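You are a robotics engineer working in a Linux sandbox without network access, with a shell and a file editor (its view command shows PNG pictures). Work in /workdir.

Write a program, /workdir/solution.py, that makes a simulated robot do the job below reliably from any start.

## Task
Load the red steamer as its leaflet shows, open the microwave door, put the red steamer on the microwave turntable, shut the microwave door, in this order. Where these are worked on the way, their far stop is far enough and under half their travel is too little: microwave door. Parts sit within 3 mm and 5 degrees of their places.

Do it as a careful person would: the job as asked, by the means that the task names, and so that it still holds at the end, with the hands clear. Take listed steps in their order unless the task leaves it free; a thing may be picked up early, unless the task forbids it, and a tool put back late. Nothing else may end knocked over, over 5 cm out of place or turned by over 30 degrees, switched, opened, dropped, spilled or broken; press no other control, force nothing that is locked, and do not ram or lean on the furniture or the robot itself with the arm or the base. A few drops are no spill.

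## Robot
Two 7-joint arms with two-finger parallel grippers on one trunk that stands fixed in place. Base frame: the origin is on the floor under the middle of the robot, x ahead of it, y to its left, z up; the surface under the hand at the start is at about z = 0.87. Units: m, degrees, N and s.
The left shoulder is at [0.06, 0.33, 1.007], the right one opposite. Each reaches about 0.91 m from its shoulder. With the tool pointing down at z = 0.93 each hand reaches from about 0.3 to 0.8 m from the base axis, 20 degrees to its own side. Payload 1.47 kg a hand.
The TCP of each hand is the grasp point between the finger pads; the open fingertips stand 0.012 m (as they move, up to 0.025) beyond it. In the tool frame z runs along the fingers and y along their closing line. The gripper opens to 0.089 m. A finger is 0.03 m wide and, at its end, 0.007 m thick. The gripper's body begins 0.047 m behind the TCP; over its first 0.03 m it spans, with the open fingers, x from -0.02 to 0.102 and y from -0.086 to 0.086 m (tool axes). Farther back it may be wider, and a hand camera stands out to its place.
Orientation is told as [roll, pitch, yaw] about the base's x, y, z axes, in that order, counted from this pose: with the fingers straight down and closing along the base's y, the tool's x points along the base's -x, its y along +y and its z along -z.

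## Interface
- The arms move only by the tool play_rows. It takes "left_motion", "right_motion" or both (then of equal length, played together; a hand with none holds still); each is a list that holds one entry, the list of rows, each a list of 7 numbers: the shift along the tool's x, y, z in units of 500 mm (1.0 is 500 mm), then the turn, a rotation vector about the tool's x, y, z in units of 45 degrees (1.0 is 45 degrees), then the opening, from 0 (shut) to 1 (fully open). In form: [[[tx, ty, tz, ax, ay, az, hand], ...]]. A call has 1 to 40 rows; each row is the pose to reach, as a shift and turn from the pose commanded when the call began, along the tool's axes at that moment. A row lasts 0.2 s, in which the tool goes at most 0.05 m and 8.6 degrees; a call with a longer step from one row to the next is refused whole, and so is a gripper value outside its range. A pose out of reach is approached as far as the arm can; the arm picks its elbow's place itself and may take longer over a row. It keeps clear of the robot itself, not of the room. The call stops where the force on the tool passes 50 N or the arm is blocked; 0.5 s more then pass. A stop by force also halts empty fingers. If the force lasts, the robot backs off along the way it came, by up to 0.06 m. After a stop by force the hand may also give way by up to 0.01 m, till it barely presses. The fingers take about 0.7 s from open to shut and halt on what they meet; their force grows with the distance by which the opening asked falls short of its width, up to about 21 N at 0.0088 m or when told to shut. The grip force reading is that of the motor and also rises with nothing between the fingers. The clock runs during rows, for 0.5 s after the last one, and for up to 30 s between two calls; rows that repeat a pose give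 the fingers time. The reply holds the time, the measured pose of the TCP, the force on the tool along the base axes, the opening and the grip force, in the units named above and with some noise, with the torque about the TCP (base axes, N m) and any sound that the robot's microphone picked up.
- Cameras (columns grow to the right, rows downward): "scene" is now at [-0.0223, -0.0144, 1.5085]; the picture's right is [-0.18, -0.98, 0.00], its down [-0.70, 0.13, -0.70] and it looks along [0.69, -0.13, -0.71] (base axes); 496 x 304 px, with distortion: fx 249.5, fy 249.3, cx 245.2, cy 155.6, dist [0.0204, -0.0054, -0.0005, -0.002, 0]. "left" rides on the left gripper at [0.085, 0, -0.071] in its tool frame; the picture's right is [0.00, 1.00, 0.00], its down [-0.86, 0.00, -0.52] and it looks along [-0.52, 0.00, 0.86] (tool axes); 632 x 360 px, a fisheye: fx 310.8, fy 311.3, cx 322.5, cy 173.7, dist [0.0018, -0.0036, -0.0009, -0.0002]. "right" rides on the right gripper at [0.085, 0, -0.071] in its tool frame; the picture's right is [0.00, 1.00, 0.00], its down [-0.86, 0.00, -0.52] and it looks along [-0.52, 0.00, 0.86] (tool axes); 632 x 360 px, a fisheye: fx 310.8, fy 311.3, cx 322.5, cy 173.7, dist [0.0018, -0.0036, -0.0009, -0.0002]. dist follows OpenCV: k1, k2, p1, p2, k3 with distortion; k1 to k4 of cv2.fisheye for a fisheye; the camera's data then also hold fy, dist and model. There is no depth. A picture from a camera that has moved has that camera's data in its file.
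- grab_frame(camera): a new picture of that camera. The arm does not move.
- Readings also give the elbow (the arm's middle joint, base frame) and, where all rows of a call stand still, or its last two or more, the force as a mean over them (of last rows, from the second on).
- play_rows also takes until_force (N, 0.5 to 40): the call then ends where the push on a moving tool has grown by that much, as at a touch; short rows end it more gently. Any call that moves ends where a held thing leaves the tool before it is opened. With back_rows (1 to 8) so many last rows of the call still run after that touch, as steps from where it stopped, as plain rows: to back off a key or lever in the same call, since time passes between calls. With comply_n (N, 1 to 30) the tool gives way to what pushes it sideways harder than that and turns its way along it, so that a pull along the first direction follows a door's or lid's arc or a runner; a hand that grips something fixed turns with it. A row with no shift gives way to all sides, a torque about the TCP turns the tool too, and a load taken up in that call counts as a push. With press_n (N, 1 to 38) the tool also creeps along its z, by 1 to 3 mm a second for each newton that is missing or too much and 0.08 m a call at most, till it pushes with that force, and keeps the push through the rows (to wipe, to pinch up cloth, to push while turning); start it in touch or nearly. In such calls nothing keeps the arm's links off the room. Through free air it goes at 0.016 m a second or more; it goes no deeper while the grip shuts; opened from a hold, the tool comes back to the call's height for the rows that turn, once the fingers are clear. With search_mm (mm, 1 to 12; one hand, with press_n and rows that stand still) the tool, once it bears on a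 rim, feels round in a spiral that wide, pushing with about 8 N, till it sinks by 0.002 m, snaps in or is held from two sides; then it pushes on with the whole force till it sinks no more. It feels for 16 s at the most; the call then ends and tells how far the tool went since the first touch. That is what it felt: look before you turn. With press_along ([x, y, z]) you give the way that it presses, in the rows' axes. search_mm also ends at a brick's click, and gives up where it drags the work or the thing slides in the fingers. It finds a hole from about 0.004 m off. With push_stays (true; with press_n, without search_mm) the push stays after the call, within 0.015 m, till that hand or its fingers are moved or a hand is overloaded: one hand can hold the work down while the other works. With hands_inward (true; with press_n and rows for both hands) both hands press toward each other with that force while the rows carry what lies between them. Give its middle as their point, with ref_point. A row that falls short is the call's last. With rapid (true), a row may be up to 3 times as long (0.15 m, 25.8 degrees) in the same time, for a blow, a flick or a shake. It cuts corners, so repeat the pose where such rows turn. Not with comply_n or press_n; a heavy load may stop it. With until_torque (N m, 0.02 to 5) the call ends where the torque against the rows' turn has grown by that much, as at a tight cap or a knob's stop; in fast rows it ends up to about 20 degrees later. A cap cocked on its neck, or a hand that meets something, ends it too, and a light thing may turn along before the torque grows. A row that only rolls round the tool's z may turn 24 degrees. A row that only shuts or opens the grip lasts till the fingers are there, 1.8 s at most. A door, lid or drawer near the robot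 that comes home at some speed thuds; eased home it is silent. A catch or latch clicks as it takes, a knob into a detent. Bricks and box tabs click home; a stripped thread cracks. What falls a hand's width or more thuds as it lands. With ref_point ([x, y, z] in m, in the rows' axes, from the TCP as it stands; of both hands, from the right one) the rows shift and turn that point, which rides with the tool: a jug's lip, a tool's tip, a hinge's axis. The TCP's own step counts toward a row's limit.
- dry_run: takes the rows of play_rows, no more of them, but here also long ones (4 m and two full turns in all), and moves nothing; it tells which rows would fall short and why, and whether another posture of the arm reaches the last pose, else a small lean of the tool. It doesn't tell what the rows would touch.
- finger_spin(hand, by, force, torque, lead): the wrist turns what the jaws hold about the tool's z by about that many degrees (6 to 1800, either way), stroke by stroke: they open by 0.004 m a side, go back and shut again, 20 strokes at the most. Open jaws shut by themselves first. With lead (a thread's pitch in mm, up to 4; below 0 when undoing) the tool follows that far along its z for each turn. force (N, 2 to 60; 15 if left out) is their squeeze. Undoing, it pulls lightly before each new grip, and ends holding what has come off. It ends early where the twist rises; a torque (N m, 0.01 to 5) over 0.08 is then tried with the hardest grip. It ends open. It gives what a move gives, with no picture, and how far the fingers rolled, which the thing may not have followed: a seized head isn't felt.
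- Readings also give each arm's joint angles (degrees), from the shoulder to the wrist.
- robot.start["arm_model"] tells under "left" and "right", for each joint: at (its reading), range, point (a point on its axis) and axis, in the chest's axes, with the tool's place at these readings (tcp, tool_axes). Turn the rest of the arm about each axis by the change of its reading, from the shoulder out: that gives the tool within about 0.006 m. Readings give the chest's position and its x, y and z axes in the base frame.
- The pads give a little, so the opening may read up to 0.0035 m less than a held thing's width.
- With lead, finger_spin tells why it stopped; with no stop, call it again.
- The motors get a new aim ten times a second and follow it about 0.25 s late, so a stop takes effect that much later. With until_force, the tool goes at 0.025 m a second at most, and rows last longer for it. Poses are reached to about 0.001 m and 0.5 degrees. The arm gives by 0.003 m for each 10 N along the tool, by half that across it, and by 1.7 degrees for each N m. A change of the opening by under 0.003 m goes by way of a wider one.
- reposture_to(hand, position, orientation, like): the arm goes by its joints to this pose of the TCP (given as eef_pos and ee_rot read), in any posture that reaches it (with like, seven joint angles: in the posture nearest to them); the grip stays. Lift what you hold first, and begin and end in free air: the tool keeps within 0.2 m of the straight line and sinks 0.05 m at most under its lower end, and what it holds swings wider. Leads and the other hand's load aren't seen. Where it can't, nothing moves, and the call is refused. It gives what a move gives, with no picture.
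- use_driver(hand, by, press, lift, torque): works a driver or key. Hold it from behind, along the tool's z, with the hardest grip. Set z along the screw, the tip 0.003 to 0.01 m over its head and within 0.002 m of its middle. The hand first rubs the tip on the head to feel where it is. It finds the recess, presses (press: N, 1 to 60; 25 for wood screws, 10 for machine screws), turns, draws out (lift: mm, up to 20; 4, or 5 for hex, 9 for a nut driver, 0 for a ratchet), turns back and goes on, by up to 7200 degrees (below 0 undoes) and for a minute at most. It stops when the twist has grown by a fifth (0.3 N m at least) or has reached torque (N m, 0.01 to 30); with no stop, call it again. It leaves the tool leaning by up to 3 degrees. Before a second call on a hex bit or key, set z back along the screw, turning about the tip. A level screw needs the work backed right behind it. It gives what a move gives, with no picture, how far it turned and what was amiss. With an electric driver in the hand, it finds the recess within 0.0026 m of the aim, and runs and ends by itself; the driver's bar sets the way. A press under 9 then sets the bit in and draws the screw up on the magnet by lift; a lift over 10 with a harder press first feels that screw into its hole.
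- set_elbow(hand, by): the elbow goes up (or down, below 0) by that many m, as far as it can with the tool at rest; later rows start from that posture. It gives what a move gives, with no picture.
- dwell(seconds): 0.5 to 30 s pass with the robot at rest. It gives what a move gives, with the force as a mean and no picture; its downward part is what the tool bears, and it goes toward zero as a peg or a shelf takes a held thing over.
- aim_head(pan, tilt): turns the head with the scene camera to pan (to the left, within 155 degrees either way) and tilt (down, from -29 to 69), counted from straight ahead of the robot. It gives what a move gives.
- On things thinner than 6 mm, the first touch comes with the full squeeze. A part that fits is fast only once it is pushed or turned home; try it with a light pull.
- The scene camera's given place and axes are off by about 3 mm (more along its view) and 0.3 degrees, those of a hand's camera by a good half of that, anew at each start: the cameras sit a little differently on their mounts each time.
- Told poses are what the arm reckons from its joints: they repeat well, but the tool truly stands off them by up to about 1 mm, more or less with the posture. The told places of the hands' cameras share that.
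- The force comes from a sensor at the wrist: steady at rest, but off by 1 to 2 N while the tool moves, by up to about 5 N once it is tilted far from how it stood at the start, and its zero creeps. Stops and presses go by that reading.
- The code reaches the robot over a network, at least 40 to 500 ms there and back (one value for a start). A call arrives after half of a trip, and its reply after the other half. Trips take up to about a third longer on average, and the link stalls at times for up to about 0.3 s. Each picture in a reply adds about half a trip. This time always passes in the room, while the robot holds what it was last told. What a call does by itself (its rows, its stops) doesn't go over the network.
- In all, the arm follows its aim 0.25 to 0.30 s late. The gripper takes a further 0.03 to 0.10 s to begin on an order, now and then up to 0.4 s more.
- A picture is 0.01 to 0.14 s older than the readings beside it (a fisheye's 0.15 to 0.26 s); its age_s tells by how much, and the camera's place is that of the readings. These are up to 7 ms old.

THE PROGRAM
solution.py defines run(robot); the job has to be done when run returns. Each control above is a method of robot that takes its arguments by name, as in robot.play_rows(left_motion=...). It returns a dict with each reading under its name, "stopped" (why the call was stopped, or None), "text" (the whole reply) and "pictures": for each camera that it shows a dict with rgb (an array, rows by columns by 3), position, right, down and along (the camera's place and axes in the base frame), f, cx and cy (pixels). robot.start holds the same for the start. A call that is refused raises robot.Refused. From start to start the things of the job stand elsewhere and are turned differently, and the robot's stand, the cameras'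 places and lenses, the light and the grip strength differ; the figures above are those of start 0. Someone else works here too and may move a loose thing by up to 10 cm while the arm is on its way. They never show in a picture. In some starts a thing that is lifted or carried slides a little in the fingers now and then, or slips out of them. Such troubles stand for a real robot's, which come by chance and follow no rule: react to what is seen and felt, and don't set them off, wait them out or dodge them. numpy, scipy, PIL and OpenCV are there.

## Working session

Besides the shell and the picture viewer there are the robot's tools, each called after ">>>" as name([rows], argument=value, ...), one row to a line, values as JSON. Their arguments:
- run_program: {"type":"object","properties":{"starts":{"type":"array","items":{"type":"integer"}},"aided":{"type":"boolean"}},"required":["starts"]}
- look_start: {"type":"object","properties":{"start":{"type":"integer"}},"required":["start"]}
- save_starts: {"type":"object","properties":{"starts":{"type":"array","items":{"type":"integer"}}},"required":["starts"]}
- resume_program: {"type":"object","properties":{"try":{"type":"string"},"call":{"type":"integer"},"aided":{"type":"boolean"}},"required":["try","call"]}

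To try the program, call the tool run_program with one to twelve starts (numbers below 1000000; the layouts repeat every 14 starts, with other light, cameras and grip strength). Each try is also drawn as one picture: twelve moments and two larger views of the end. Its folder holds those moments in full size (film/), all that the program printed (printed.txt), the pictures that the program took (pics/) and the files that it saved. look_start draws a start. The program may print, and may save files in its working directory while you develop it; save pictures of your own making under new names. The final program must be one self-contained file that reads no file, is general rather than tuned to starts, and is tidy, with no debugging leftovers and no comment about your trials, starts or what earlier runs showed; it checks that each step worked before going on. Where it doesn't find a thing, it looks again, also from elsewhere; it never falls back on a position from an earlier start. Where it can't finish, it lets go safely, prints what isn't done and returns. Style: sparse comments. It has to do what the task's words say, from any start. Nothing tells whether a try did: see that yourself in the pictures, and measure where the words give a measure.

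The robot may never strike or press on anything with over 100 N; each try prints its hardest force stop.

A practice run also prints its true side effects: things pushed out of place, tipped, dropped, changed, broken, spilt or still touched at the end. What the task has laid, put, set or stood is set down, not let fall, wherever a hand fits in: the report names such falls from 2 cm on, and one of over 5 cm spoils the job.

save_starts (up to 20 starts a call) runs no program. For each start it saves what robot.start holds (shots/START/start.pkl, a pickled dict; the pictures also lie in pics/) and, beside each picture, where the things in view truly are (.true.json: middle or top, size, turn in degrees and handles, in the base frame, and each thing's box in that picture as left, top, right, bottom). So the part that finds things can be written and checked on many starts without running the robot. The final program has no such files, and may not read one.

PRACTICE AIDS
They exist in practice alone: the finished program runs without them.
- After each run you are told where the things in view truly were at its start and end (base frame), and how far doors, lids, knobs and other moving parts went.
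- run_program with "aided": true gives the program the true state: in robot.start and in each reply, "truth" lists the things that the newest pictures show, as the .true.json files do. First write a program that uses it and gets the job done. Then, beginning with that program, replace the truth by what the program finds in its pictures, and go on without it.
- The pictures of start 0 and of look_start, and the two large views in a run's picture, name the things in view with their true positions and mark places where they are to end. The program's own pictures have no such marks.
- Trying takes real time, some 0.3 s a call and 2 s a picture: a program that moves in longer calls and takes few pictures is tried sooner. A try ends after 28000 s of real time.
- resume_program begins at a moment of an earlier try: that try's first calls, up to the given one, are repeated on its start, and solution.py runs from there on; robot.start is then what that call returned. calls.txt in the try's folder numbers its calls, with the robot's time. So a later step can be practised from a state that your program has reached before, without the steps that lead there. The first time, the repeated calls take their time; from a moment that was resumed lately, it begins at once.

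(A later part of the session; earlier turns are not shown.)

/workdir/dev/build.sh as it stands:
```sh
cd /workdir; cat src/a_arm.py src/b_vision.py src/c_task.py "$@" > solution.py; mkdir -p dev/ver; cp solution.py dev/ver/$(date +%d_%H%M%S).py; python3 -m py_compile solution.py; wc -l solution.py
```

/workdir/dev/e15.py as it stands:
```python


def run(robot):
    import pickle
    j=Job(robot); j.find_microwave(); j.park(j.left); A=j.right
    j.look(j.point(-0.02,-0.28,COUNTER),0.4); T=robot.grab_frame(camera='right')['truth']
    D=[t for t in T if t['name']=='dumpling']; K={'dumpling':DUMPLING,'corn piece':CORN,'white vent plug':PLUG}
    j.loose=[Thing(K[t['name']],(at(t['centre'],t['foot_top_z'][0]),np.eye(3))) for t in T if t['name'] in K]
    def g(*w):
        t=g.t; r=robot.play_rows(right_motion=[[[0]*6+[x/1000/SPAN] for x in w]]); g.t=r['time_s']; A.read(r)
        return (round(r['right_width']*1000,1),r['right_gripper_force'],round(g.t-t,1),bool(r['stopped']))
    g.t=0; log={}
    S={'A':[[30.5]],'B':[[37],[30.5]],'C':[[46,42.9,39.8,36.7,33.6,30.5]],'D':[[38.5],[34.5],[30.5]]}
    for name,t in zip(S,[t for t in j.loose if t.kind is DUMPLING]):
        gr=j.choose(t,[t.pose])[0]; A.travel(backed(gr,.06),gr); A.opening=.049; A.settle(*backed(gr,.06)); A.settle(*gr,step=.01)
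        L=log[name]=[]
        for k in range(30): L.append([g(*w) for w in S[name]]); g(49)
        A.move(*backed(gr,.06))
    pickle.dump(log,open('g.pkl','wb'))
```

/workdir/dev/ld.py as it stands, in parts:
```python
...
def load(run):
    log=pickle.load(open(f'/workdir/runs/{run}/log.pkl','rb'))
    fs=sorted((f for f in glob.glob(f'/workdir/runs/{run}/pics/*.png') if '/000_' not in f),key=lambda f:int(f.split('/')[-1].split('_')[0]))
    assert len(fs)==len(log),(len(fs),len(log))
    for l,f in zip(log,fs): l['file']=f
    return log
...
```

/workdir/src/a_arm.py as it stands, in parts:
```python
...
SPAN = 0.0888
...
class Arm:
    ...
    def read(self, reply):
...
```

>>> run_program(starts=[1,12,9], aided=true)

```text
start 1: the program ran to its end; ended at 525 s after 359 calls; force stops 0; side effects: steamer dumpling2 broken; picture: runs/022_start1/film.png
truly, at the start (base frame, m): red steamer middle [0.343, -0.339, 0.885], turned -88.0 degrees; green steamer basket middle [0.347, -0.526, 0.899], turned -92.0 degrees; corn piece middle [0.489, -0.245, 0.89], turned 23.0 degrees; corn piece middle [0.625, -0.258, 0.89], turned -32.0 degrees; corn piece middle [0.624, -0.381, 0.89], turned -40.0 degrees; corn piece middle [0.668, -0.476, 0.886], turned -90.0 degrees; white steamer basket middle [0.342, -0.696, 0.899], turned -92.0 degrees; dumpling middle [0.555, -0.234, 0.889], turned -90.0 degrees; dumpling middle [0.555, -0.295, 0.889], turned -90.0 degrees; dumpling middle [0.734, -0.308, 0.885], turned -170.0 degrees; dumpling middle [0.555, -0.417, 0.889], turned -90.0 degrees; red steamer lid middle [0.337, -0.866, 0.888], turned -92.0 degrees; white vent plug middle [0.485, -0.314, 0.887], turned 17.0 degrees; microwave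 door middle [0.638, 0.154, 1.039], turned to 0.0 degrees (shut 0.0, open 100.0); one key middle [0.615, -0.066, 1.076], slid to -0.0 (shut 0.0, open 0.001); power level key middle [0.615, -0.08, 1.096], slid to -0.0 (shut 0.0, open 0.001)
truly, at the end (base frame, m): red steamer middle [0.343, -0.339, 0.885], turned -88.0 degrees; green steamer basket middle [0.347, -0.526, 0.899], turned -92.0 degrees; corn piece middle [0.489, -0.245, 0.89], turned 23.0 degrees; corn piece middle [0.625, -0.258, 0.89], turned -32.0 degrees; corn piece middle [0.624, -0.381, 0.89], turned -40.0 degrees; corn piece middle [0.668, -0.476, 0.886], turned -90.0 degrees; white steamer basket middle [0.342, -0.696, 0.899], turned -92.0 degrees; dumpling middle [0.554, -0.235, 0.889], turned -88.0 degrees; dumpling middle [0.554, -0.296, 0.889], turned -88.0 degrees; dumpling middle [0.738, -0.31, 0.885], turned -164.0 degrees; dumpling middle [0.556, -0.417, 0.889], turned -90.0 degrees; white vent plug middle [0.485, -0.314, 0.887], turned 17.0 degrees; microwave door middle [0.638, 0.154, 1.039], turned to 0.0 degrees (shut 0.0, open 100.0); mug middle [0.53, -0.54, 0.917], turned -125.0 degrees; lunch tray middle [0.56, -0.325, 0.876], turned -90.0 degrees; side plate middle [0.705, -0.62, 0.88], turned -90.0 degrees
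truly, parts that move: microwave door turns from 0 (shut) to 100 (open) degrees: 0 at the start, 0 to 0 on the way, 0 at the end; one key slides from 0 (shut) to 1 (open) mm: -0 at the start, -0 to -0 on the way, -0 at the end; power level key slides from 0 (shut) to 1 (open) mm: -0 at the start, -0 to -0 on the way, -0 at the end; reheat key slides from 0 (shut) to 1 (open) mm: -0 at the start, -0 to -0 on the way, -0 at the end; hot drink key slides from 0 (shut) to 1 (open) mm: -0 at the start, -0 to -0 on the way, -0 at the end; steam veg key slides from 0 (shut) to 1 (open) mm: -0 at the start, -0 to -0 on the way, -0 at the end; melt key slides from 0 (shut) to 1 (open) mm: -0 at the start, -0 to -0 on the way, -0 at the end

start 12: the program ran to its end; ended at 437 s after 356 calls; force stops 0; side effects: steamer dumpling0 broken; steamer dumpling3 broken; picture: runs/022_start12/film.png
truly, at the start (base frame, m): red steamer middle [0.314, -0.352, 0.885], turned -99.0 degrees; green steamer basket middle [0.302, -0.559, 0.899], turned -88.0 degrees; corn piece middle [0.707, -0.322, 0.886], turned -38.0 degrees; corn piece middle [0.615, -0.295, 0.89], turned -90.0 degrees; corn piece middle [0.615, -0.356, 0.89], turned -90.0 degrees; corn piece middle [0.615, -0.417, 0.89], turned -90.0 degrees; white steamer basket middle [0.308, -0.729, 0.899], turned -88.0 degrees; dumpling middle [0.555, -0.234, 0.889], turned -90.0 degrees; dumpling middle [0.722, -0.428, 0.885], turned 91.0 degrees; dumpling middle [0.555, -0.356, 0.889], turned -90.0 degrees; dumpling middle [0.555, -0.417, 0.889], turned -90.0 degrees; red steamer lid middle [0.315, -0.899, 0.888], turned -88.0 degrees; white vent plug middle [0.43, -0.336, 0.883], turned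 72.0 degrees; microwave door middle [0.638, 0.154, 1.039], turned to 0.0 degrees (shut 0.0, open 100.0); power level key middle [0.615, -0.08, 1.096], slid to -0.0 (shut 0.0, open 0.001); one key middle [0.615, -0.066, 1.076], slid to -0.0 (shut 0.0, open 0.001)
truly, at the end (base frame, m): red steamer middle [0.314, -0.352, 0.885], turned -99.0 degrees; green steamer basket middle [0.302, -0.559, 0.899], turned -88.0 degrees; corn piece middle [0.707, -0.322, 0.886], turned -38.0 degrees; corn piece middle [0.615, -0.295, 0.89], turned -90.0 degrees; corn piece middle [0.615, -0.356, 0.89], turned -90.0 degrees; corn piece middle [0.615, -0.417, 0.89], turned -90.0 degrees; white steamer basket middle [0.308, -0.729, 0.899], turned -88.0 degrees; dumpling middle [0.554, -0.234, 0.889], turned -87.0 degrees; dumpling middle [0.725, -0.428, 0.885], turned 93.0 degrees; dumpling middle [0.552, -0.355, 0.889], turned -88.0 degrees; dumpling middle [0.554, -0.418, 0.889], turned -90.0 degrees; red steamer lid middle [0.315, -0.899, 0.888], turned -88.0 degrees; white vent plug middle [0.43, -0.336, 0.883], turned 72.0 degrees; microwave door middle [0.638, 0.154, 1.039], turned to 0.0 degrees (shut 0.0, open 100.0); mug middle [0.53, -0.54, 0.917], turned -125.0 degrees; lunch tray middle [0.56, -0.325, 0.876], turned -90.0 degrees
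truly, parts that move: microwave door turns from 0 (shut) to 100 (open) degrees: 0 at the start, 0 to 0 on the way, 0 at the end; power level key slides from 0 (shut) to 1 (open) mm: -0 at the start, -0 to -0 on the way, -0 at the end; one key slides from 0 (shut) to 1 (open) mm: -0 at the start, -0 to -0 on the way, -0 at the end; reheat key slides from 0 (shut) to 1 (open) mm: -0 at the start, -0 to -0 on the way, -0 at the end; hot drink key slides from 0 (shut) to 1 (open) mm: -0 at the start, -0 to -0 on the way, -0 at the end; steam veg key slides from 0 (shut) to 1 (open) mm: -0 at the start, -0 to -0 on the way, -0 at the end; oats key slides from 0 (shut) to 1 (open) mm: -0 at the start, -0 to -0 on the way, -0 at the end; melt key slides from 0 (shut) to 1 (open) mm: -0 at the start, -0 to -0 on the way, -0 at the end

start 9: the program ran to its end; ended at 411 s after 359 calls; force stops 0; side effects: none; picture: runs/022_start9/film.png
truly, at the start (base frame, m): red steamer middle [0.343, -0.473, 0.885], turned -93.0 degrees; green steamer basket middle [0.319, -0.698, 0.899], turned -90.0 degrees; corn piece middle [0.717, -0.414, 0.886], turned 164.0 degrees; corn piece middle [0.615, -0.447, 0.89], turned 141.0 degrees; corn piece middle [0.745, -0.545, 0.886], turned 56.0 degrees; corn piece middle [0.615, -0.517, 0.89], turned -90.0 degrees; white steamer basket middle [0.317, -0.868, 0.899], turned -90.0 degrees; dumpling middle [0.751, -0.318, 0.885], turned 41.0 degrees; dumpling middle [0.555, -0.394, 0.889], turned -90.0 degrees; dumpling middle [0.555, -0.455, 0.889], turned -90.0 degrees; dumpling middle [0.555, -0.516, 0.889], turned -90.0 degrees; red steamer lid middle [0.316, -1.038, 0.888], turned -90.0 degrees; white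 vent plug middle [0.546, -0.332, 0.887], turned -169.0 degrees; microwave door middle [0.638, 0.054, 1.039], turned to 0.0 degrees (shut 0.0, open 100.0); mug middle [0.53, -0.64, 0.917], turned -125.0 degrees; one key middle [0.615, -0.166, 1.076], slid to -0.0 (shut 0.0, open 0.001)
truly, at the end (base frame, m): red steamer middle [0.343, -0.473, 0.885], turned -93.0 degrees; green steamer basket middle [0.319, -0.698, 0.899], turned -90.0 degrees; corn piece middle [0.717, -0.414, 0.886], turned 164.0 degrees; corn piece middle [0.615, -0.447, 0.89], turned 142.0 degrees; corn piece middle [0.745, -0.545, 0.886], turned 56.0 degrees; corn piece middle [0.615, -0.516, 0.89], turned -90.0 degrees; white steamer basket middle [0.317, -0.868, 0.899], turned -90.0 degrees; dumpling middle [0.755, -0.316, 0.885], turned 41.0 degrees; dumpling middle [0.554, -0.394, 0.889], turned -87.0 degrees; dumpling middle [0.556, -0.456, 0.889], turned -90.0 degrees; dumpling middle [0.554, -0.517, 0.889], turned -90.0 degrees; red steamer lid middle [0.316, -1.038, 0.888], turned -90.0 degrees; white vent plug middle [0.546, -0.332, 0.887], turned -169.0 degrees; microwave door middle [0.638, 0.054, 1.039], turned to 0.0 degrees (shut 0.0, open 100.0); mug middle [0.53, -0.64, 0.917], turned -125.0 degrees; lunch tray middle [0.56, -0.425, 0.876], turned -90.0 degrees
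truly, parts that move: microwave door turns from 0 (shut) to 100 (open) degrees: 0 at the start, 0 to 0 on the way, 0 at the end; one key slides from 0 (shut) to 1 (open) mm: -0 at the start, -0 to -0 on the way, -0 at the end; reheat key slides from 0 (shut) to 1 (open) mm: -0 at the start, -0 to -0 on the way, -0 at the end; hot drink key slides from 0 (shut) to 1 (open) mm: -0 at the start, -0 to -0 on the way, -0 at the end; oats key slides from 0 (shut) to 1 (open) mm: -0 at the start, -0 to -0 on the way, -0 at the end; ready meal key slides from 0 (shut) to 1 (open) mm: -0 at the start, -0 to -0 on the way, -0 at the end
```

```bash
cd /workdir && cat > dev/g.py <<'E'
import pickle,glob,sys,numpy as np
for d in sorted(glob.glob(f'runs/{sys.argv[1]}_*')):
    L=pickle.load(open(d+'/g.pkl','rb')); print(d)
    for k,a in L.items():
        a=np.array(a,float)
        for s in range(a.shape[1]):
            b=a[:,s]; m=np.median(b,0); odd=b[(abs(b[:,0]-m[0])>1.3)|(abs(b[:,1]-m[1])>2)]
            print('  ',k,s,'w',b[:,0].min(),m[0].round(1),b[:,0].max(),'f',b[:,1].min(),m[1].round(1),b[:,1].max(),'t',m[2].round(1),b[1:,2].max(),'stops',int(b[:,3].sum()),odd[:,:3].tolist()[:5])
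E
python3 dev/g.py 022
```

```text
runs/022_start1
   A 0 w 30.7 31.2 32.0 f 1.5 2.6 3.6 t 1.4 2.1 stops 1 []
   B 0 w 36.4 36.9 37.7 f 0.0 0.0 0.2 t 1.3 1.5 stops 0 []
   B 1 w 27.3 31.2 32.0 f 1.4 2.5 15.6 t 1.3 2.2 stops 1 [[27.3, 15.6, 1.5]]
   C 0 w 28.9 30.7 31.2 f 0.7 1.4 14.6 t 2.1 2.9 stops 2 [[30.4, 7.3, 2.1], [31.2, 6.3, 2.2], [28.9, 14.6, 2.1], [30.7, 6.2, 2.1], [29.9, 5.6, 2.2]]
   D 0 w 38.0 38.0 39.3 f 0.0 0.0 0.2 t 1.3 1.4 stops 0 []
   D 1 w 34.3 34.3 43.9 f 0.0 0.3 2.1 t 1.6 1.7 stops 0 [[43.9, 2.1, 1.5]]
   D 2 w 30.4 30.7 31.7 f 1.4 2.8 4.2 t 1.3 2.2 stops 1 []
runs/022_start12
   A 0 w 29.6 30.4 34.0 f 0.0 1.8 2.9 t 1.2 1.8 stops 7 [[34.0, 0.0, 1.8]]
   B 0 w 36.9 36.9 37.6 f 0.0 0.1 0.2 t 1.0 1.2 stops 0 []
   B 1 w 30.0 30.0 31.2 f 0.5 1.7 3.2 t 1.2 1.9 stops 3 []
   C 0 w 30.0 30.4 31.2 f 1.1 2.0 12.5 t 1.8 2.2 stops 1 [[30.0, 12.5, 1.9]]
   D 0 w 38.0 38.8 38.8 f 0.0 0.1 0.2 t 1.0 1.3 stops 0 []
   D 1 w 34.0 34.8 35.2 f 0.0 0.1 1.1 t 1.0 1.6 stops 0 []
   D 2 w 28.9 30.8 31.5 f 0.6 2.0 21.5 t 1.3 2.0 stops 9 [[29.3, 21.5, 0.8], [28.9, 20.6, 0.8]]
runs/022_start9
   A 0 w 31.6 32.0 32.0 f 1.6 2.4 3.1 t 1.0 1.2 stops 0 []
   B 0 w 36.4 36.9 37.6 f 0.0 0.0 0.2 t 1.0 1.1 stops 0 []
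   B 1 w 31.6 32.0 32.0 f 1.6 2.3 2.9 t 1.0 1.7 stops 0 []
   C 0 w 32.0 32.4 32.4 f 2.4 3.1 3.8 t 1.8 2.5 stops 0 []
   D 0 w 38.0 38.4 39.2 f 0.0 0.1 0.2 t 1.0 1.4 stops 0 []
   D 1 w 34.4 35.2 35.2 f 0.2 0.7 1.2 t 1.0 1.4 stops 0 []
   D 2 w 31.6 31.6 32.4 f 2.0 2.7 3.3 t 1.0 1.2 stops 0 []
```

```bash
cd /workdir && sed -i "s/^    S={'A'.*/    S={'A':[[29.5]],'B':[[28.5]],'C':[[27.5]],'D':[[26]]}/" dev/e15.py && sh dev/build.sh dev/e15.py
```

```text
1316 solution.py
```

>>> run_program(starts=[1,12,14,3], aided=true)

```text
start 1: the program ran to its end; ended at 404 s after 268 calls; force stops 0; side effects: steamer dumpling0 broken; picture: runs/023_start1/film.png
truly, at the start (base frame, m): red steamer middle [0.343, -0.339, 0.885], turned -88.0 degrees; green steamer basket middle [0.347, -0.526, 0.899], turned -92.0 degrees; corn piece middle [0.489, -0.245, 0.89], turned 23.0 degrees; corn piece middle [0.625, -0.258, 0.89], turned -32.0 degrees; corn piece middle [0.624, -0.381, 0.89], turned -40.0 degrees; corn piece middle [0.668, -0.476, 0.886], turned -90.0 degrees; white steamer basket middle [0.342, -0.696, 0.899], turned -92.0 degrees; dumpling middle [0.555, -0.234, 0.889], turned -90.0 degrees; dumpling middle [0.555, -0.295, 0.889], turned -90.0 degrees; dumpling middle [0.734, -0.308, 0.885], turned -170.0 degrees; dumpling middle [0.555, -0.417, 0.889], turned -90.0 degrees; red steamer lid middle [0.337, -0.866, 0.888], turned -92.0 degrees; white vent plug middle [0.485, -0.314, 0.887], turned 17.0 degrees; microwave door middle [0.638, 0.154, 1.039], turned to 0.0 degrees (shut 0.0, open 100.0); one key middle [0.615, -0.066, 1.076], slid to -0.0 (shut 0.0, open 0.001); power level key middle [0.615, -0.08, 1.096], slid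 to -0.0 (shut 0.0, open 0.001)
truly, at the end (base frame, m): red steamer middle [0.343, -0.339, 0.885], turned -88.0 degrees; green steamer basket middle [0.347, -0.526, 0.899], turned -92.0 degrees; corn piece middle [0.489, -0.245, 0.89], turned 23.0 degrees; corn piece middle [0.625, -0.258, 0.89], turned -32.0 degrees; corn piece middle [0.571, -0.357, 0.89], turned -41.0 degrees; corn piece middle [0.668, -0.476, 0.886], turned -90.0 degrees; white steamer basket middle [0.342, -0.696, 0.899], turned -92.0 degrees; dumpling middle [0.553, -0.236, 0.889], turned -88.0 degrees; dumpling middle [0.554, -0.297, 0.889], turned -88.0 degrees; dumpling middle [0.742, -0.31, 0.885], turned -161.0 degrees; dumpling middle [0.557, -0.417, 0.889], turned -90.0 degrees; white vent plug middle [0.485, -0.314, 0.887], turned 17.0 degrees; microwave door middle [0.638, 0.154, 1.039], turned to 0.0 degrees (shut 0.0, open 100.0); mug middle [0.53, -0.54, 0.917], turned -125.0 degrees; lunch tray middle [0.56, -0.325, 0.876], turned -90.0 degrees; side plate middle [0.705, -0.62, 0.88], turned -90.0 degrees
truly, parts that move: microwave door turns from 0 (shut) to 100 (open) degrees: 0 at the start, 0 to 0 on the way, 0 at the end; one key slides from 0 (shut) to 1 (open) mm: -0 at the start, -0 to -0 on the way, -0 at the end; power level key slides from 0 (shut) to 1 (open) mm: -0 at the start, -0 to -0 on the way, -0 at the end; reheat key slides from 0 (shut) to 1 (open) mm: -0 at the start, -0 to -0 on the way, -0 at the end; hot drink key slides from 0 (shut) to 1 (open) mm: -0 at the start, -0 to -0 on the way, -0 at the end; steam veg key slides from 0 (shut) to 1 (open) mm: -0 at the start, -0 to -0 on the way, -0 at the end; melt key slides from 0 (shut) to 1 (open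) mm: -0 at the start, -0 to -0 on the way, -0 at the end

start 12: the program ran to its end; ended at 320 s after 268 calls; force stops 0; side effects: steamer dumpling0 broken; steamer dumpling1 broken; steamer dumpling2 broken; steamer dumpling3 broken; picture: runs/023_start12/film.png
truly, at the start (base frame, m): red steamer middle [0.314, -0.352, 0.885], turned -99.0 degrees; green steamer basket middle [0.302, -0.559, 0.899], turned -88.0 degrees; corn piece middle [0.707, -0.322, 0.886], turned -38.0 degrees; corn piece middle [0.615, -0.295, 0.89], turned -90.0 degrees; corn piece middle [0.615, -0.356, 0.89], turned -90.0 degrees; corn piece middle [0.615, -0.417, 0.89], turned -90.0 degrees; white steamer basket middle [0.308, -0.729, 0.899], turned -88.0 degrees; dumpling middle [0.555, -0.234, 0.889], turned -90.0 degrees; dumpling middle [0.722, -0.428, 0.885], turned 91.0 degrees; dumpling middle [0.555, -0.356, 0.889], turned -90.0 degrees; dumpling middle [0.555, -0.417, 0.889], turned -90.0 degrees; red steamer lid middle [0.315, -0.899, 0.888], turned -88.0 degrees; white vent plug middle [0.43, -0.336, 0.883], turned 72.0 degrees; microwave door middle [0.638, 0.154, 1.039], turned to 0.0 degrees (shut 0.0, open 100.0); power level key middle [0.615, -0.08, 1.096], slid to -0.0 (shut 0.0, open 0.001); one key middle [0.615, -0.066, 1.076], slid to -0.0 (shut 0.0, open 0.001)
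truly, at the end (base frame, m): red steamer middle [0.314, -0.352, 0.885], turned -99.0 degrees; green steamer basket middle [0.302, -0.559, 0.899], turned -88.0 degrees; corn piece middle [0.707, -0.322, 0.886], turned -38.0 degrees; corn piece middle [0.615, -0.295, 0.89], turned -90.0 degrees; corn piece middle [0.615, -0.356, 0.89], turned -90.0 degrees; corn piece middle [0.615, -0.417, 0.89], turned -90.0 degrees; white steamer basket middle [0.308, -0.729, 0.899], turned -88.0 degrees; dumpling middle [0.555, -0.233, 0.889], turned -88.0 degrees; dumpling middle [0.725, -0.428, 0.885], turned 93.0 degrees; dumpling middle [0.552, -0.356, 0.889], turned -88.0 degrees; dumpling middle [0.554, -0.417, 0.889], turned -92.0 degrees; red steamer lid middle [0.315, -0.899, 0.888], turned -88.0 degrees; white vent plug middle [0.43, -0.336, 0.883], turned 72.0 degrees; microwave door middle [0.638, 0.154, 1.039], turned to 0.0 degrees (shut 0.0, open 100.0); microwave turntable top [0.792, 0.157, 0.948], turned -90.0 degrees; mug middle [0.53, -0.54, 0.917], turned -125.0 degrees
truly, parts that move: microwave door turns from 0 (shut) to 100 (open) degrees: 0 at the start, 0 to 0 on the way, 0 at the end; power level key slides from 0 (shut) to 1 (open) mm: -0 at the start, -0 to -0 on the way, -0 at the end; one key slides from 0 (shut) to 1 (open) mm: -0 at the start, -0 to -0 on the way, -0 at the end; reheat key slides from 0 (shut) to 1 (open) mm: -0 at the start, -0 to -0 on the way, -0 at the end; hot drink key slides from 0 (shut) to 1 (open) mm: -0 at the start, -0 to -0 on the way, -0 at the end; steam veg key slides from 0 (shut) to 1 (open) mm: -0 at the start, -0 to -0 on the way, -0 at the end; oats key slides from 0 (shut) to 1 (open) mm: -0 at the start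, -0 to -0 on the way, -0 at the end; melt key slides from 0 (shut) to 1 (open) mm: -0 at the start, -0 to -0 on the way, -0 at the end

start 14: the program ran to its end; ended at 341 s after 267 calls; force stops 0; side effects: none; picture: runs/023_start14/film.png
truly, at the start (base frame, m): red steamer middle [0.321, -0.358, 0.885], turned 101.0 degrees; green steamer basket middle [0.296, -0.562, 0.899], turned -87.0 degrees; corn piece middle [0.527, -0.173, 0.886], turned 15.0 degrees; corn piece middle [0.74, -0.422, 0.886], turned 59.0 degrees; corn piece middle [0.615, -0.356, 0.89], turned -90.0 degrees; corn piece middle [0.593, -0.422, 0.89], turned 123.0 degrees; white steamer basket middle [0.313, -0.725, 0.899], turned -180.0 degrees; dumpling middle [0.623, -0.231, 0.889], turned 147.0 degrees; dumpling middle [0.514, -0.25, 0.889], turned -25.0 degrees; dumpling middle [0.555, -0.356, 0.889], turned -90.0 degrees; dumpling middle [0.527, -0.414, 0.889], turned -109.0 degrees; red steamer lid middle [0.314, -0.902, 0.888], turned -87.0 degrees; white vent plug middle [0.501, -0.311, 0.887], turned 140.0 degrees; microwave door middle [0.638, 0.154, 1.039], turned to 0.0 degrees (shut 0.0, open 100.0); microwave turntable top [0.792, 0.157, 0.948], turned -90.0 degrees; power level key middle [0.615, -0.08, 1.096], slid to -0.0 (shut 0.0, open 0.001)
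truly, at the end (base frame, m): red steamer middle [0.321, -0.358, 0.885], turned 101.0 degrees; green steamer basket middle [0.296, -0.562, 0.899], turned -87.0 degrees; corn piece middle [0.527, -0.173, 0.886], turned 15.0 degrees; corn piece middle [0.74, -0.422, 0.886], turned 59.0 degrees; corn piece middle [0.615, -0.355, 0.89], turned -90.0 degrees; corn piece middle [0.593, -0.421, 0.89], turned 123.0 degrees; white steamer basket middle [0.313, -0.725, 0.899], turned -180.0 degrees; dumpling middle [0.623, -0.231, 0.889], turned 147.0 degrees; dumpling middle [0.514, -0.25, 0.889], turned -27.0 degrees; dumpling middle [0.556, -0.355, 0.889], turned -83.0 degrees; dumpling middle [0.526, -0.415, 0.889], turned -108.0 degrees; red steamer lid middle [0.314, -0.902, 0.888], turned -87.0 degrees; white vent plug middle [0.501, -0.31, 0.887], turned 141.0 degrees; microwave door middle [0.638, 0.154, 1.039], turned to 0.0 degrees (shut 0.0, open 100.0); microwave turntable top [0.792, 0.157, 0.948], turned -90.0 degrees; lunch tray middle [0.56, -0.324, 0.876], turned -90.0 degrees
truly, parts that move: microwave door turns from 0 (shut) to 100 (open) degrees: 0 at the start, 0 to 0 on the way, 0 at the end; power level key slides from 0 (shut) to 1 (open) mm: -0 at the start, -0 to -0 on the way, -0 at the end; reheat key slides from 0 (shut) to 1 (open) mm: -0 at the start, -0 to -0 on the way, -0 at the end; steam veg key slides from 0 (shut) to 1 (open) mm: -0 at the start, -0 to -0 on the way, -0 at the end; melt key slides from 0 (shut) to 1 (open) mm: -0 at the start, -0 to -0 on the way, -0 at the end

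start 3: the program ran to its end; ended at 326 s after 269 calls; force stops 0; side effects: steamer dumpling0 broken; steamer dumpling1 broken; steamer dumpling2 broken; picture: runs/023_start3/film.png
truly, at the start (base frame, m): red steamer middle [0.298, -0.242, 0.885], turned -90.0 degrees; green steamer basket middle [0.314, -0.483, 0.899], turned -90.0 degrees; corn piece middle [0.611, -0.126, 0.89], turned -94.0 degrees; corn piece middle [0.607, -0.187, 0.89], turned -94.0 degrees; corn piece middle [0.543, -0.209, 0.89], turned -110.0 degrees; corn piece middle [0.702, -0.366, 0.886], turned -165.0 degrees; white steamer basket middle [0.315, -0.653, 0.899], turned -90.0 degrees; dumpling middle [0.551, -0.122, 0.889], turned -94.0 degrees; dumpling middle [0.726, -0.266, 0.885], turned -170.0 degrees; dumpling middle [0.701, -0.167, 0.885], turned 106.0 degrees; dumpling middle [0.601, -0.297, 0.889], turned -41.0 degrees; red steamer lid middle [0.316, -0.823, 0.888], turned -90.0 degrees; white vent plug middle [0.476, -0.112, 0.887], turned 168.0 degrees; microwave door middle [0.638, 0.254, 1.039], turned to 0.0 degrees (shut 0.0, open 100.0); microwave turntable top [0.792, 0.257, 0.948], turned -90.0 degrees; power level key middle [0.615, 0.02, 1.096], slid to -0.0 (shut 0.0, open 0.001)
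truly, at the end (base frame, m): red steamer middle [0.298, -0.242, 0.885], turned -90.0 degrees; green steamer basket middle [0.314, -0.483, 0.899], turned -90.0 degrees; corn piece middle [0.611, -0.126, 0.89], turned -94.0 degrees; corn piece middle [0.607, -0.187, 0.89], turned -94.0 degrees; corn piece middle [0.543, -0.208, 0.89], turned -110.0 degrees; corn piece middle [0.702, -0.366, 0.886], turned -165.0 degrees; white steamer basket middle [0.315, -0.653, 0.899], turned -90.0 degrees; dumpling middle [0.553, -0.12, 0.889], turned -93.0 degrees; dumpling middle [0.73, -0.267, 0.885], turned -164.0 degrees; dumpling middle [0.704, -0.166, 0.885], turned 115.0 degrees; dumpling middle [0.603, -0.298, 0.889], turned -42.0 degrees; red steamer lid middle [0.316, -0.823, 0.888], turned -90.0 degrees; white vent plug middle [0.476, -0.112, 0.887], turned 168.0 degrees; microwave door middle [0.638, 0.254, 1.039], turned to 0.0 degrees (shut 0.0, open 100.0); microwave turntable top [0.792, 0.257, 0.948], turned -90.0 degrees; lunch tray middle [0.55, -0.214, 0.876], turned -94.0 degrees
truly, parts that move: microwave door turns from 0 (shut) to 100 (open) degrees: 0 at the start, 0 to 0 on the way, 0 at the end; power level key slides from 0 (shut) to 1 (open) mm: -0 at the start, -0 to -0 on the way, -0 at the end; reheat key slides from 0 (shut) to 1 (open) mm: -0 at the start, -0 to -0 on the way, -0 at the end; steam veg key slides from 0 (shut) to 1 (open) mm: -0 at the start, -0 to -0 on the way, -0 at the end; oats key slides from 0 (shut) to 1 (open) mm: -0 at the start, -0 to -0 on the way, -0 at the end
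```

```bash
cd /workdir && python3 dev/g.py 023
```

```text
runs/023_start1
   A 0 w 27.3 30.7 30.7 f 0.1 2.8 7.0 t 1.3 2.2 stops 0 [[27.3, 0.1, 2.2], [29.6, 7.0, 1.3]]
   B 0 w 29.6 29.9 30.4 f 3.2 3.9 4.7 t 1.4 2.2 stops 0 []
   C 0 w 28.9 29.1 29.6 f 3.9 4.6 5.3 t 1.8 2.2 stops 0 []
   D 0 w 28.9 28.9 29.1 f 6.1 7.5 8.5 t 2.0 2.1 stops 0 []
runs/023_start12
   A 0 w 28.9 29.3 32.9 f 0.1 2.0 2.8 t 1.2 2.0 stops 3 [[32.9, 0.1, 2.0]]
   B 0 w 27.6 28.6 29.3 f 1.0 2.0 15.4 t 1.1 1.8 stops 2 [[27.6, 15.4, 1.1]]
   C 0 w 27.2 27.9 28.3 f 1.0 2.2 22.6 t 1.1 2.0 stops 5 [[27.2, 22.6, 8.3], [27.2, 9.3, 1.0], [27.2, 14.3, 1.1], [27.2, 11.2, 1.1]]
   D 0 w 23.9 26.8 27.9 f 1.8 3.2 23.2 t 1.0 2.0 stops 2 [[27.9, 7.6, 10.7], [27.9, 7.8, 1.8], [27.9, 6.4, 2.0], [27.2, 9.6, 1.0], [24.9, 23.2, 1.4]]
runs/023_start14
   A 0 w 26.7 30.5 44.0 f 0.1 3.0 4.4 t 1.1 2.2 stops 3 [[44.0, 0.6, 1.6], [26.7, 0.1, 1.6]]
   B 0 w 30.0 30.5 30.8 f 3.2 4.2 5.2 t 1.1 1.8 stops 0 []
   C 0 w 29.7 29.7 30.0 f 4.9 5.6 6.5 t 1.3 2.0 stops 0 []
   D 0 w 28.1 28.4 28.9 f 5.7 6.3 7.3 t 1.6 1.9 stops 0 []
runs/023_start3
   A 0 w 27.4 29.2 30.3 f 1.0 2.1 19.6 t 1.2 1.9 stops 4 [[27.4, 19.6, 21.8], [28.5, 16.8, 1.0]]
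   B 0 w 28.1 28.9 29.6 f 1.6 2.3 6.9 t 1.0 1.9 stops 2 [[28.1, 6.9, 1.0]]
   C 0 w 25.2 28.5 30.0 f 1.8 3.2 24.1 t 1.2 2.0 stops 1 [[29.2, 6.1, 9.3], [29.2, 6.6, 1.5], [29.2, 6.0, 1.5], [29.2, 6.2, 1.7], [29.6, 5.6, 2.0]]
   D 0 w 27.4 28.1 28.5 f 5.1 6.2 10.4 t 1.6 1.9 stops 0 [[27.8, 10.4, 1.8], [27.4, 9.7, 1.5], [27.4, 10.0, 1.8]]
```

```bash
cd /workdir && python3 - <<'E'
s=open('dev/e15.py').read()
s=s.replace("{'A':[[29.5]],'B':[[28.5]],'C':[[27.5]],'D':[[26]]}","{'A':[[33.5]],'B':[[32.8]],'C':[[32.1]],'D':[[31.4]]}")
s=s.replace("def g(*w):","def g(*w,z=0):").replace("[0]*6+[x/1000/SPAN]","[0,0,-z*2,0,0,0]+[x/1000/SPAN]")
s=s.replace("for k in range(30): L.append([g(*w) for w in S[name]]); g(49)","w=S[name][0][0]\n        for k in range(30): L.append([g(w),g(w,w,w,z=.006),g(w,w,w,z=-.006)]); g(49)")
open('dev/e15.py','w').write(s)
E
sh dev/build.sh dev/e15.py
```

```text
1317 solution.py
```

>>> run_program(starts=[1,12,3], aided=true)

```text
start 1: the program ran to its end; ended at 756 s after 509 calls; force stops 0; side effects: none; picture: runs/024_start1/film.png
truly, at the start (base frame, m): red steamer middle [0.343, -0.339, 0.885], turned -88.0 degrees; green steamer basket middle [0.347, -0.526, 0.899], turned -92.0 degrees; corn piece middle [0.489, -0.245, 0.89], turned 23.0 degrees; corn piece middle [0.625, -0.258, 0.89], turned -32.0 degrees; corn piece middle [0.624, -0.381, 0.89], turned -40.0 degrees; corn piece middle [0.668, -0.476, 0.886], turned -90.0 degrees; white steamer basket middle [0.342, -0.696, 0.899], turned -92.0 degrees; dumpling middle [0.555, -0.234, 0.889], turned -90.0 degrees; dumpling middle [0.555, -0.295, 0.889], turned -90.0 degrees; dumpling middle [0.734, -0.308, 0.885], turned -170.0 degrees; dumpling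 middle [0.555, -0.417, 0.889], turned -90.0 degrees; red steamer lid middle [0.337, -0.866, 0.888], turned -92.0 degrees; white vent plug middle [0.485, -0.314, 0.887], turned 17.0 degrees; microwave door middle [0.638, 0.154, 1.039], turned to 0.0 degrees (shut 0.0, open 100.0); one key middle [0.615, -0.066, 1.076], slid to -0.0 (shut 0.0, open 0.001); power level key middle [0.615, -0.08, 1.096], slid to -0.0 (shut 0.0, open 0.001)
truly, at the end (base frame, m): red steamer middle [0.343, -0.339, 0.885], turned -88.0 degrees; green steamer basket middle [0.347, -0.526, 0.899], turned -92.0 degrees; corn piece middle [0.49, -0.245, 0.89], turned 23.0 degrees; corn piece middle [0.626, -0.258, 0.89], turned -32.0 degrees; corn piece middle [0.625, -0.381, 0.89], turned -40.0 degrees; corn piece middle [0.668, -0.476, 0.886], turned -90.0 degrees; white steamer basket middle [0.342, -0.696, 0.899], turned -92.0 degrees; dumpling middle [0.555, -0.236, 0.889], turned -90.0 degrees; dumpling middle [0.555, -0.297, 0.889], turned -90.0 degrees; dumpling middle [0.742, -0.308, 0.885], turned -165.0 degrees; dumpling middle [0.556, -0.418, 0.889], turned -92.0 degrees; white vent plug middle [0.486, -0.314, 0.887], turned 17.0 degrees; microwave door middle [0.638, 0.154, 1.039], turned to 0.0 degrees (shut 0.0, open 100.0); microwave turntable top [0.792, 0.157, 0.948], turned -90.0 degrees; lunch tray middle [0.561, -0.325, 0.876], turned -90.0 degrees; mug middle [0.53, -0.54, 0.917], turned -125.0 degrees
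truly, parts that move: microwave door turns from 0 (shut) to 100 (open) degrees: 0 at the start, 0 to 0 on the way, 0 at the end; one key slides from 0 (shut) to 1 (open) mm: -0 at the start, -0 to -0 on the way, -0 at the end; power level key slides from 0 (shut) to 1 (open) mm: -0 at the start, -0 to -0 on the way, -0 at the end; reheat key slides from 0 (shut) to 1 (open) mm: -0 at the start, -0 to -0 on the way, -0 at the end; hot drink key slides from 0 (shut) to 1 (open) mm: -0 at the start, -0 to -0 on the way, -0 at the end; steam veg key slides from 0 (shut) to 1 (open) mm: -0 at the start, -0 to -0 on the way, -0 at the end; melt key slides from 0 (shut) to 1 (open) mm: -0 at the start, -0 to -0 on the way, -0 at the end

start 12: the program ran to its end; ended at 614 s after 509 calls; force stops 0; side effects: none; picture: runs/024_start12/film.png
truly, at the start (base frame, m): red steamer middle [0.314, -0.352, 0.885], turned -99.0 degrees; green steamer basket middle [0.302, -0.559, 0.899], turned -88.0 degrees; corn piece middle [0.707, -0.322, 0.886], turned -38.0 degrees; corn piece middle [0.615, -0.295, 0.89], turned -90.0 degrees; corn piece middle [0.615, -0.356, 0.89], turned -90.0 degrees; corn piece middle [0.615, -0.417, 0.89], turned -90.0 degrees; white steamer basket middle [0.308, -0.729, 0.899], turned -88.0 degrees; dumpling middle [0.555, -0.234, 0.889], turned -90.0 degrees; dumpling middle [0.722, -0.428, 0.885], turned 91.0 degrees; dumpling middle [0.555, -0.356, 0.889], turned -90.0 degrees; dumpling middle [0.555, -0.417, 0.889], turned -90.0 degrees; red steamer lid middle [0.315, -0.899, 0.888], turned -88.0 degrees; white vent plug middle [0.43, -0.336, 0.883], turned 72.0 degrees; microwave door middle [0.638, 0.154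, 1.039], turned to 0.0 degrees (shut 0.0, open 100.0); power level key middle [0.615, -0.08, 1.096], slid to -0.0 (shut 0.0, open 0.001); one key middle [0.615, -0.066, 1.076], slid to -0.0 (shut 0.0, open 0.001)
truly, at the end (base frame, m): red steamer middle [0.314, -0.352, 0.885], turned -99.0 degrees; green steamer basket middle [0.302, -0.559, 0.899], turned -88.0 degrees; corn piece middle [0.707, -0.322, 0.886], turned -38.0 degrees; corn piece middle [0.615, -0.295, 0.89], turned -90.0 degrees; corn piece middle [0.615, -0.356, 0.89], turned -90.0 degrees; corn piece middle [0.615, -0.417, 0.89], turned -90.0 degrees; white steamer basket middle [0.308, -0.729, 0.899], turned -88.0 degrees; dumpling middle [0.555, -0.233, 0.889], turned -94.0 degrees; dumpling middle [0.724, -0.426, 0.885], turned 92.0 degrees; dumpling middle [0.553, -0.356, 0.889], turned -88.0 degrees; dumpling middle [0.554, -0.418, 0.889], turned -88.0 degrees; red steamer lid middle [0.315, -0.899, 0.888], turned -88.0 degrees; white vent plug middle [0.43, -0.336, 0.883], turned 72.0 degrees; microwave door middle [0.638, 0.154, 1.039], turned to 0.0 degrees (shut 0.0, open 100.0); mug middle [0.53, -0.54, 0.917], turned -125.0 degrees; lunch tray middle [0.56, -0.325, 0.876], turned -90.0 degrees
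truly, parts that move: microwave door turns from 0 (shut) to 100 (open) degrees: 0 at the start, 0 to 0 on the way, 0 at the end; power level key slides from 0 (shut) to 1 (open) mm: -0 at the start, -0 to -0 on the way, -0 at the end; one key slides from 0 (shut) to 1 (open) mm: -0 at the start, -0 to -0 on the way, -0 at the end; reheat key slides from 0 (shut) to 1 (open) mm: -0 at the start, -0 to -0 on the way, -0 at the end; hot drink key slides from 0 (shut) to 1 (open) mm: -0 at the start, -0 to -0 on the way, -0 at the end; steam veg key slides from 0 (shut) to 1 (open) mm: -0 at the start, -0 to -0 on the way, -0 at the end; oats key slides from 0 (shut) to 1 (open) mm: -0 at the start, -0 to -0 on the way, -0 at the end; melt key slides from 0 (shut) to 1 (open) mm: -0 at the start, -0 to -0 on the way, -0 at the end

start 3: the program ran to its end; ended at 610 s after 507 calls; force stops 0; side effects: none; picture: runs/024_start3/film.png
truly, at the start (base frame, m): red steamer middle [0.298, -0.242, 0.885], turned -90.0 degrees; green steamer basket middle [0.314, -0.483, 0.899], turned -90.0 degrees; corn piece middle [0.611, -0.126, 0.89], turned -94.0 degrees; corn piece middle [0.607, -0.187, 0.89], turned -94.0 degrees; corn piece middle [0.543, -0.209, 0.89], turned -110.0 degrees; corn piece middle [0.702, -0.366, 0.886], turned -165.0 degrees; white steamer basket middle [0.315, -0.653, 0.899], turned -90.0 degrees; dumpling middle [0.551, -0.122, 0.889], turned -94.0 degrees; dumpling middle [0.726, -0.266, 0.885], turned -170.0 degrees; dumpling middle [0.701, -0.167, 0.885], turned 106.0 degrees; dumpling middle [0.601, -0.297, 0.889], turned -41.0 degrees; red steamer lid middle [0.316, -0.823, 0.888], turned -90.0 degrees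; white vent plug middle [0.476, -0.112, 0.887], turned 168.0 degrees; microwave door middle [0.638, 0.254, 1.039], turned to 0.0 degrees (shut 0.0, open 100.0); microwave turntable top [0.792, 0.257, 0.948], turned -90.0 degrees; power level key middle [0.615, 0.02, 1.096], slid to -0.0 (shut 0.0, open 0.001)
truly, at the end (base frame, m): red steamer middle [0.298, -0.242, 0.885], turned -90.0 degrees; green steamer basket middle [0.314, -0.483, 0.899], turned -90.0 degrees; corn piece middle [0.611, -0.124, 0.89], turned -94.0 degrees; corn piece middle [0.607, -0.185, 0.89], turned -94.0 degrees; corn piece middle [0.542, -0.206, 0.89], turned -110.0 degrees; corn piece middle [0.702, -0.366, 0.886], turned -165.0 degrees; white steamer basket middle [0.315, -0.653, 0.899], turned -90.0 degrees; dumpling middle [0.548, -0.123, 0.889], turned -92.0 degrees; dumpling middle [0.731, -0.267, 0.885], turned -164.0 degrees; dumpling middle [0.712, -0.168, 0.885], turned 107.0 degrees; dumpling middle [0.602, -0.298, 0.889], turned -32.0 degrees; red steamer lid middle [0.316, -0.823, 0.888], turned -90.0 degrees; white vent plug middle [0.475, -0.11, 0.887], turned 169.0 degrees; microwave door middle [0.638, 0.254, 1.039], turned to 0.0 degrees (shut 0.0, open 100.0); microwave turntable top [0.792, 0.257, 0.948], turned -90.0 degrees; lunch tray middle [0.55, -0.211, 0.876], turned -94.0 degrees
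truly, parts that move: microwave door turns from 0 (shut) to 100 (open) degrees: 0 at the start, 0 to 0 on the way, 0 at the end; power level key slides from 0 (shut) to 1 (open) mm: -0 at the start, -0 to -0 on the way, -0 at the end; reheat key slides from 0 (shut) to 1 (open) mm: -0 at the start, -0 to -0 on the way, -0 at the end; steam veg key slides from 0 (shut) to 1 (open) mm: -0 at the start, -0 to -0 on the way, -0 at the end
```

```bash
cd /workdir && python3 dev/g.py 024
```

```text
runs/024_start1
   A 0 w 29.9 34.1 34.1 f 0.0 0.1 14.1 t 1.3 2.2 stops 2 [[29.9, 12.7, 1.3], [29.9, 14.1, 1.2]]
   A 1 w 33.3 34.1 38.0 f 0.0 0.1 1.1 t 1.5 1.6 stops 2 [[38.0, 1.1, 1.1]]
   A 2 w 33.5 34.1 34.3 f 0.2 0.8 1.4 t 1.5 1.5 stops 0 []
   B 0 w 30.7 32.8 34.1 f 0.0 0.6 18.0 t 1.3 2.2 stops 1 [[30.7, 18.0, 1.3], [34.1, 2.7, 2.0]]
   B 1 w 32.5 32.8 33.3 f 0.0 0.4 1.6 t 1.5 2.3 stops 2 []
   B 2 w 32.5 32.8 33.5 f 0.0 0.6 1.8 t 1.5 1.6 stops 0 []
   C 0 w 30.7 32.5 32.8 f 0.1 1.6 14.9 t 1.4 2.2 stops 4 [[30.7, 14.9, 1.3], [31.7, 9.2, 1.3], [32.0, 6.9, 1.3], [30.7, 12.8, 1.2]]
   C 1 w 32.0 32.5 34.8 f 0.0 1.2 2.2 t 1.5 1.8 stops 7 [[34.8, 0.0, 1.8]]
   C 2 w 32.0 32.5 33.3 f 0.8 1.4 2.0 t 1.5 1.6 stops 2 []
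   D 0 w 31.2 32.5 45.2 f 0.0 2.4 18.1 t 1.3 2.3 stops 0 [[45.2, 0.0, 1.9], [31.2, 18.1, 2.3]]
   D 1 w 31.7 32.5 34.3 f 0.0 1.7 2.5 t 1.5 2.2 stops 1 [[34.3, 0.0, 1.0]]
   D 2 w 32.0 32.5 32.8 f 0.8 1.8 2.7 t 1.5 1.6 stops 0 []
runs/024_start12
   A 0 w 31.9 33.6 34.4 f 0.0 0.4 1.3 t 1.0 2.0 stops 5 [[31.9, 1.3, 1.0]]
   A 1 w 31.9 33.8 34.4 f 0.0 0.1 1.4 t 1.2 1.3 stops 0 [[31.9, 1.2, 1.2]]
   A 2 w 31.9 33.6 34.0 f 0.0 0.4 1.5 t 1.2 1.3 stops 0 [[31.9, 1.5, 1.3]]
   B 0 w 29.3 33.1 33.6 f 0.1 0.8 18.4 t 1.0 2.1 stops 4 [[29.3, 14.0, 9.0], [30.0, 18.4, 1.1], [31.5, 2.1, 1.0]]
   B 1 w 31.5 33.1 33.6 f 0.0 0.7 1.6 t 1.2 1.3 stops 2 [[31.5, 1.3, 1.2]]
   B 2 w 31.5 33.1 33.6 f 0.1 0.7 1.7 t 1.2 1.5 stops 0 [[31.5, 1.6, 1.3]]
   C 0 w 31.2 31.5 33.3 f 0.3 1.6 2.5 t 1.2 1.8 stops 3 [[32.9, 1.2, 9.8], [32.9, 1.1, 1.7], [33.3, 0.3, 1.8]]
   C 1 w 31.2 31.5 32.9 f 0.3 1.4 2.1 t 1.2 1.3 stops 0 [[32.9, 0.6, 1.2], [32.9, 0.3, 1.2], [32.9, 1.2, 1.2]]
   C 2 w 31.2 31.5 33.3 f 0.7 1.5 4.9 t 1.2 1.4 stops 3 [[32.9, 0.7, 1.2], [33.3, 4.9, 1.3], [32.9, 1.6, 1.3], [32.9, 3.7, 1.2], [32.9, 0.8, 1.2]]
   D 0 w 30.8 31.5 32.5 f 1.0 2.1 8.1 t 1.1 2.0 stops 3 [[31.2, 8.1, 1.1]]
   D 1 w 30.8 31.5 32.5 f 0.9 1.6 2.7 t 1.2 1.7 stops 1 []
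   D 2 w 30.8 31.5 32.5 f 0.7 1.7 2.7 t 1.2 1.8 stops 0 []
runs/024_start3
   A 0 w 30.0 33.7 37.4 f 0.1 1.0 19.0 t 1.0 1.8 stops 3 [[30.7, 18.9, 0.9], [35.5, 0.1, 1.8], [37.4, 0.1, 1.8], [30.0, 15.9, 1.0], [31.1, 19.0, 1.0]]
   A 1 w 33.7 33.7 35.5 f 0.1 0.6 1.3 t 1.2 1.3 stops 3 [[35.5, 0.1, 0.9]]
   A 2 w 33.7 33.7 34.4 f 0.0 0.6 1.4 t 1.2 1.3 stops 0 []
   B 0 w 29.2 33.3 35.2 f 0.0 1.4 17.2 t 1.2 2.3 stops 9 [[31.4, 2.6, 1.0], [30.0, 17.2, 1.0], [31.4, 2.6, 1.2], [31.8, 1.7, 2.2], [35.2, 0.0, 2.0]]
   B 1 w 31.1 33.1 33.7 f 0.0 0.9 2.0 t 1.2 1.7 stops 3 [[31.4, 1.8, 1.2], [31.1, 1.7, 1.2]]
   B 2 w 31.1 33.3 33.7 f 0.2 0.8 2.4 t 1.2 1.3 stops 0 [[31.8, 1.6, 1.2], [31.4, 1.6, 1.2], [31.1, 2.2, 1.2]]
   C 0 w 28.5 32.2 33.3 f 0.0 0.9 18.0 t 1.0 1.9 stops 3 [[29.6, 17.9, 7.4], [28.5, 15.9, 1.1], [30.7, 1.5, 1.2], [30.7, 1.4, 1.2], [28.9, 16.8, 1.0]]
   C 1 w 30.7 32.6 33.7 f 0.0 0.8 1.8 t 1.2 1.4 stops 6 [[30.7, 1.5, 1.2], [30.7, 1.5, 1.2], [30.7, 1.8, 1.2], [30.7, 0.9, 1.2]]
   C 2 w 30.7 32.6 32.9 f 0.1 1.0 2.6 t 1.2 1.7 stops 1 [[31.1, 2.6, 1.2], [30.7, 1.5, 1.2], [30.7, 1.1, 1.2], [30.7, 1.4, 1.2], [30.7, 1.8, 1.2]]
   D 0 w 29.2 31.6 45.5 f 0.0 1.7 19.5 t 1.0 1.8 stops 4 [[31.4, 4.6, 1.0], [31.4, 8.9, 1.0], [30.0, 17.0, 1.0], [29.2, 17.3, 1.0], [29.2, 19.0, 1.0]]
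   D 1 w 30.7 31.6 33.7 f 0.1 1.3 3.8 t 1.2 1.4 stops 8 [[32.9, 3.8, 1.0], [33.7, 0.2, 0.9]]
   D 2 w 30.7 31.8 33.3 f 0.3 1.2 4.3 t 1.2 2.0 stops 3 [[33.3, 4.3, 2.0], [32.9, 3.8, 1.2]]
```

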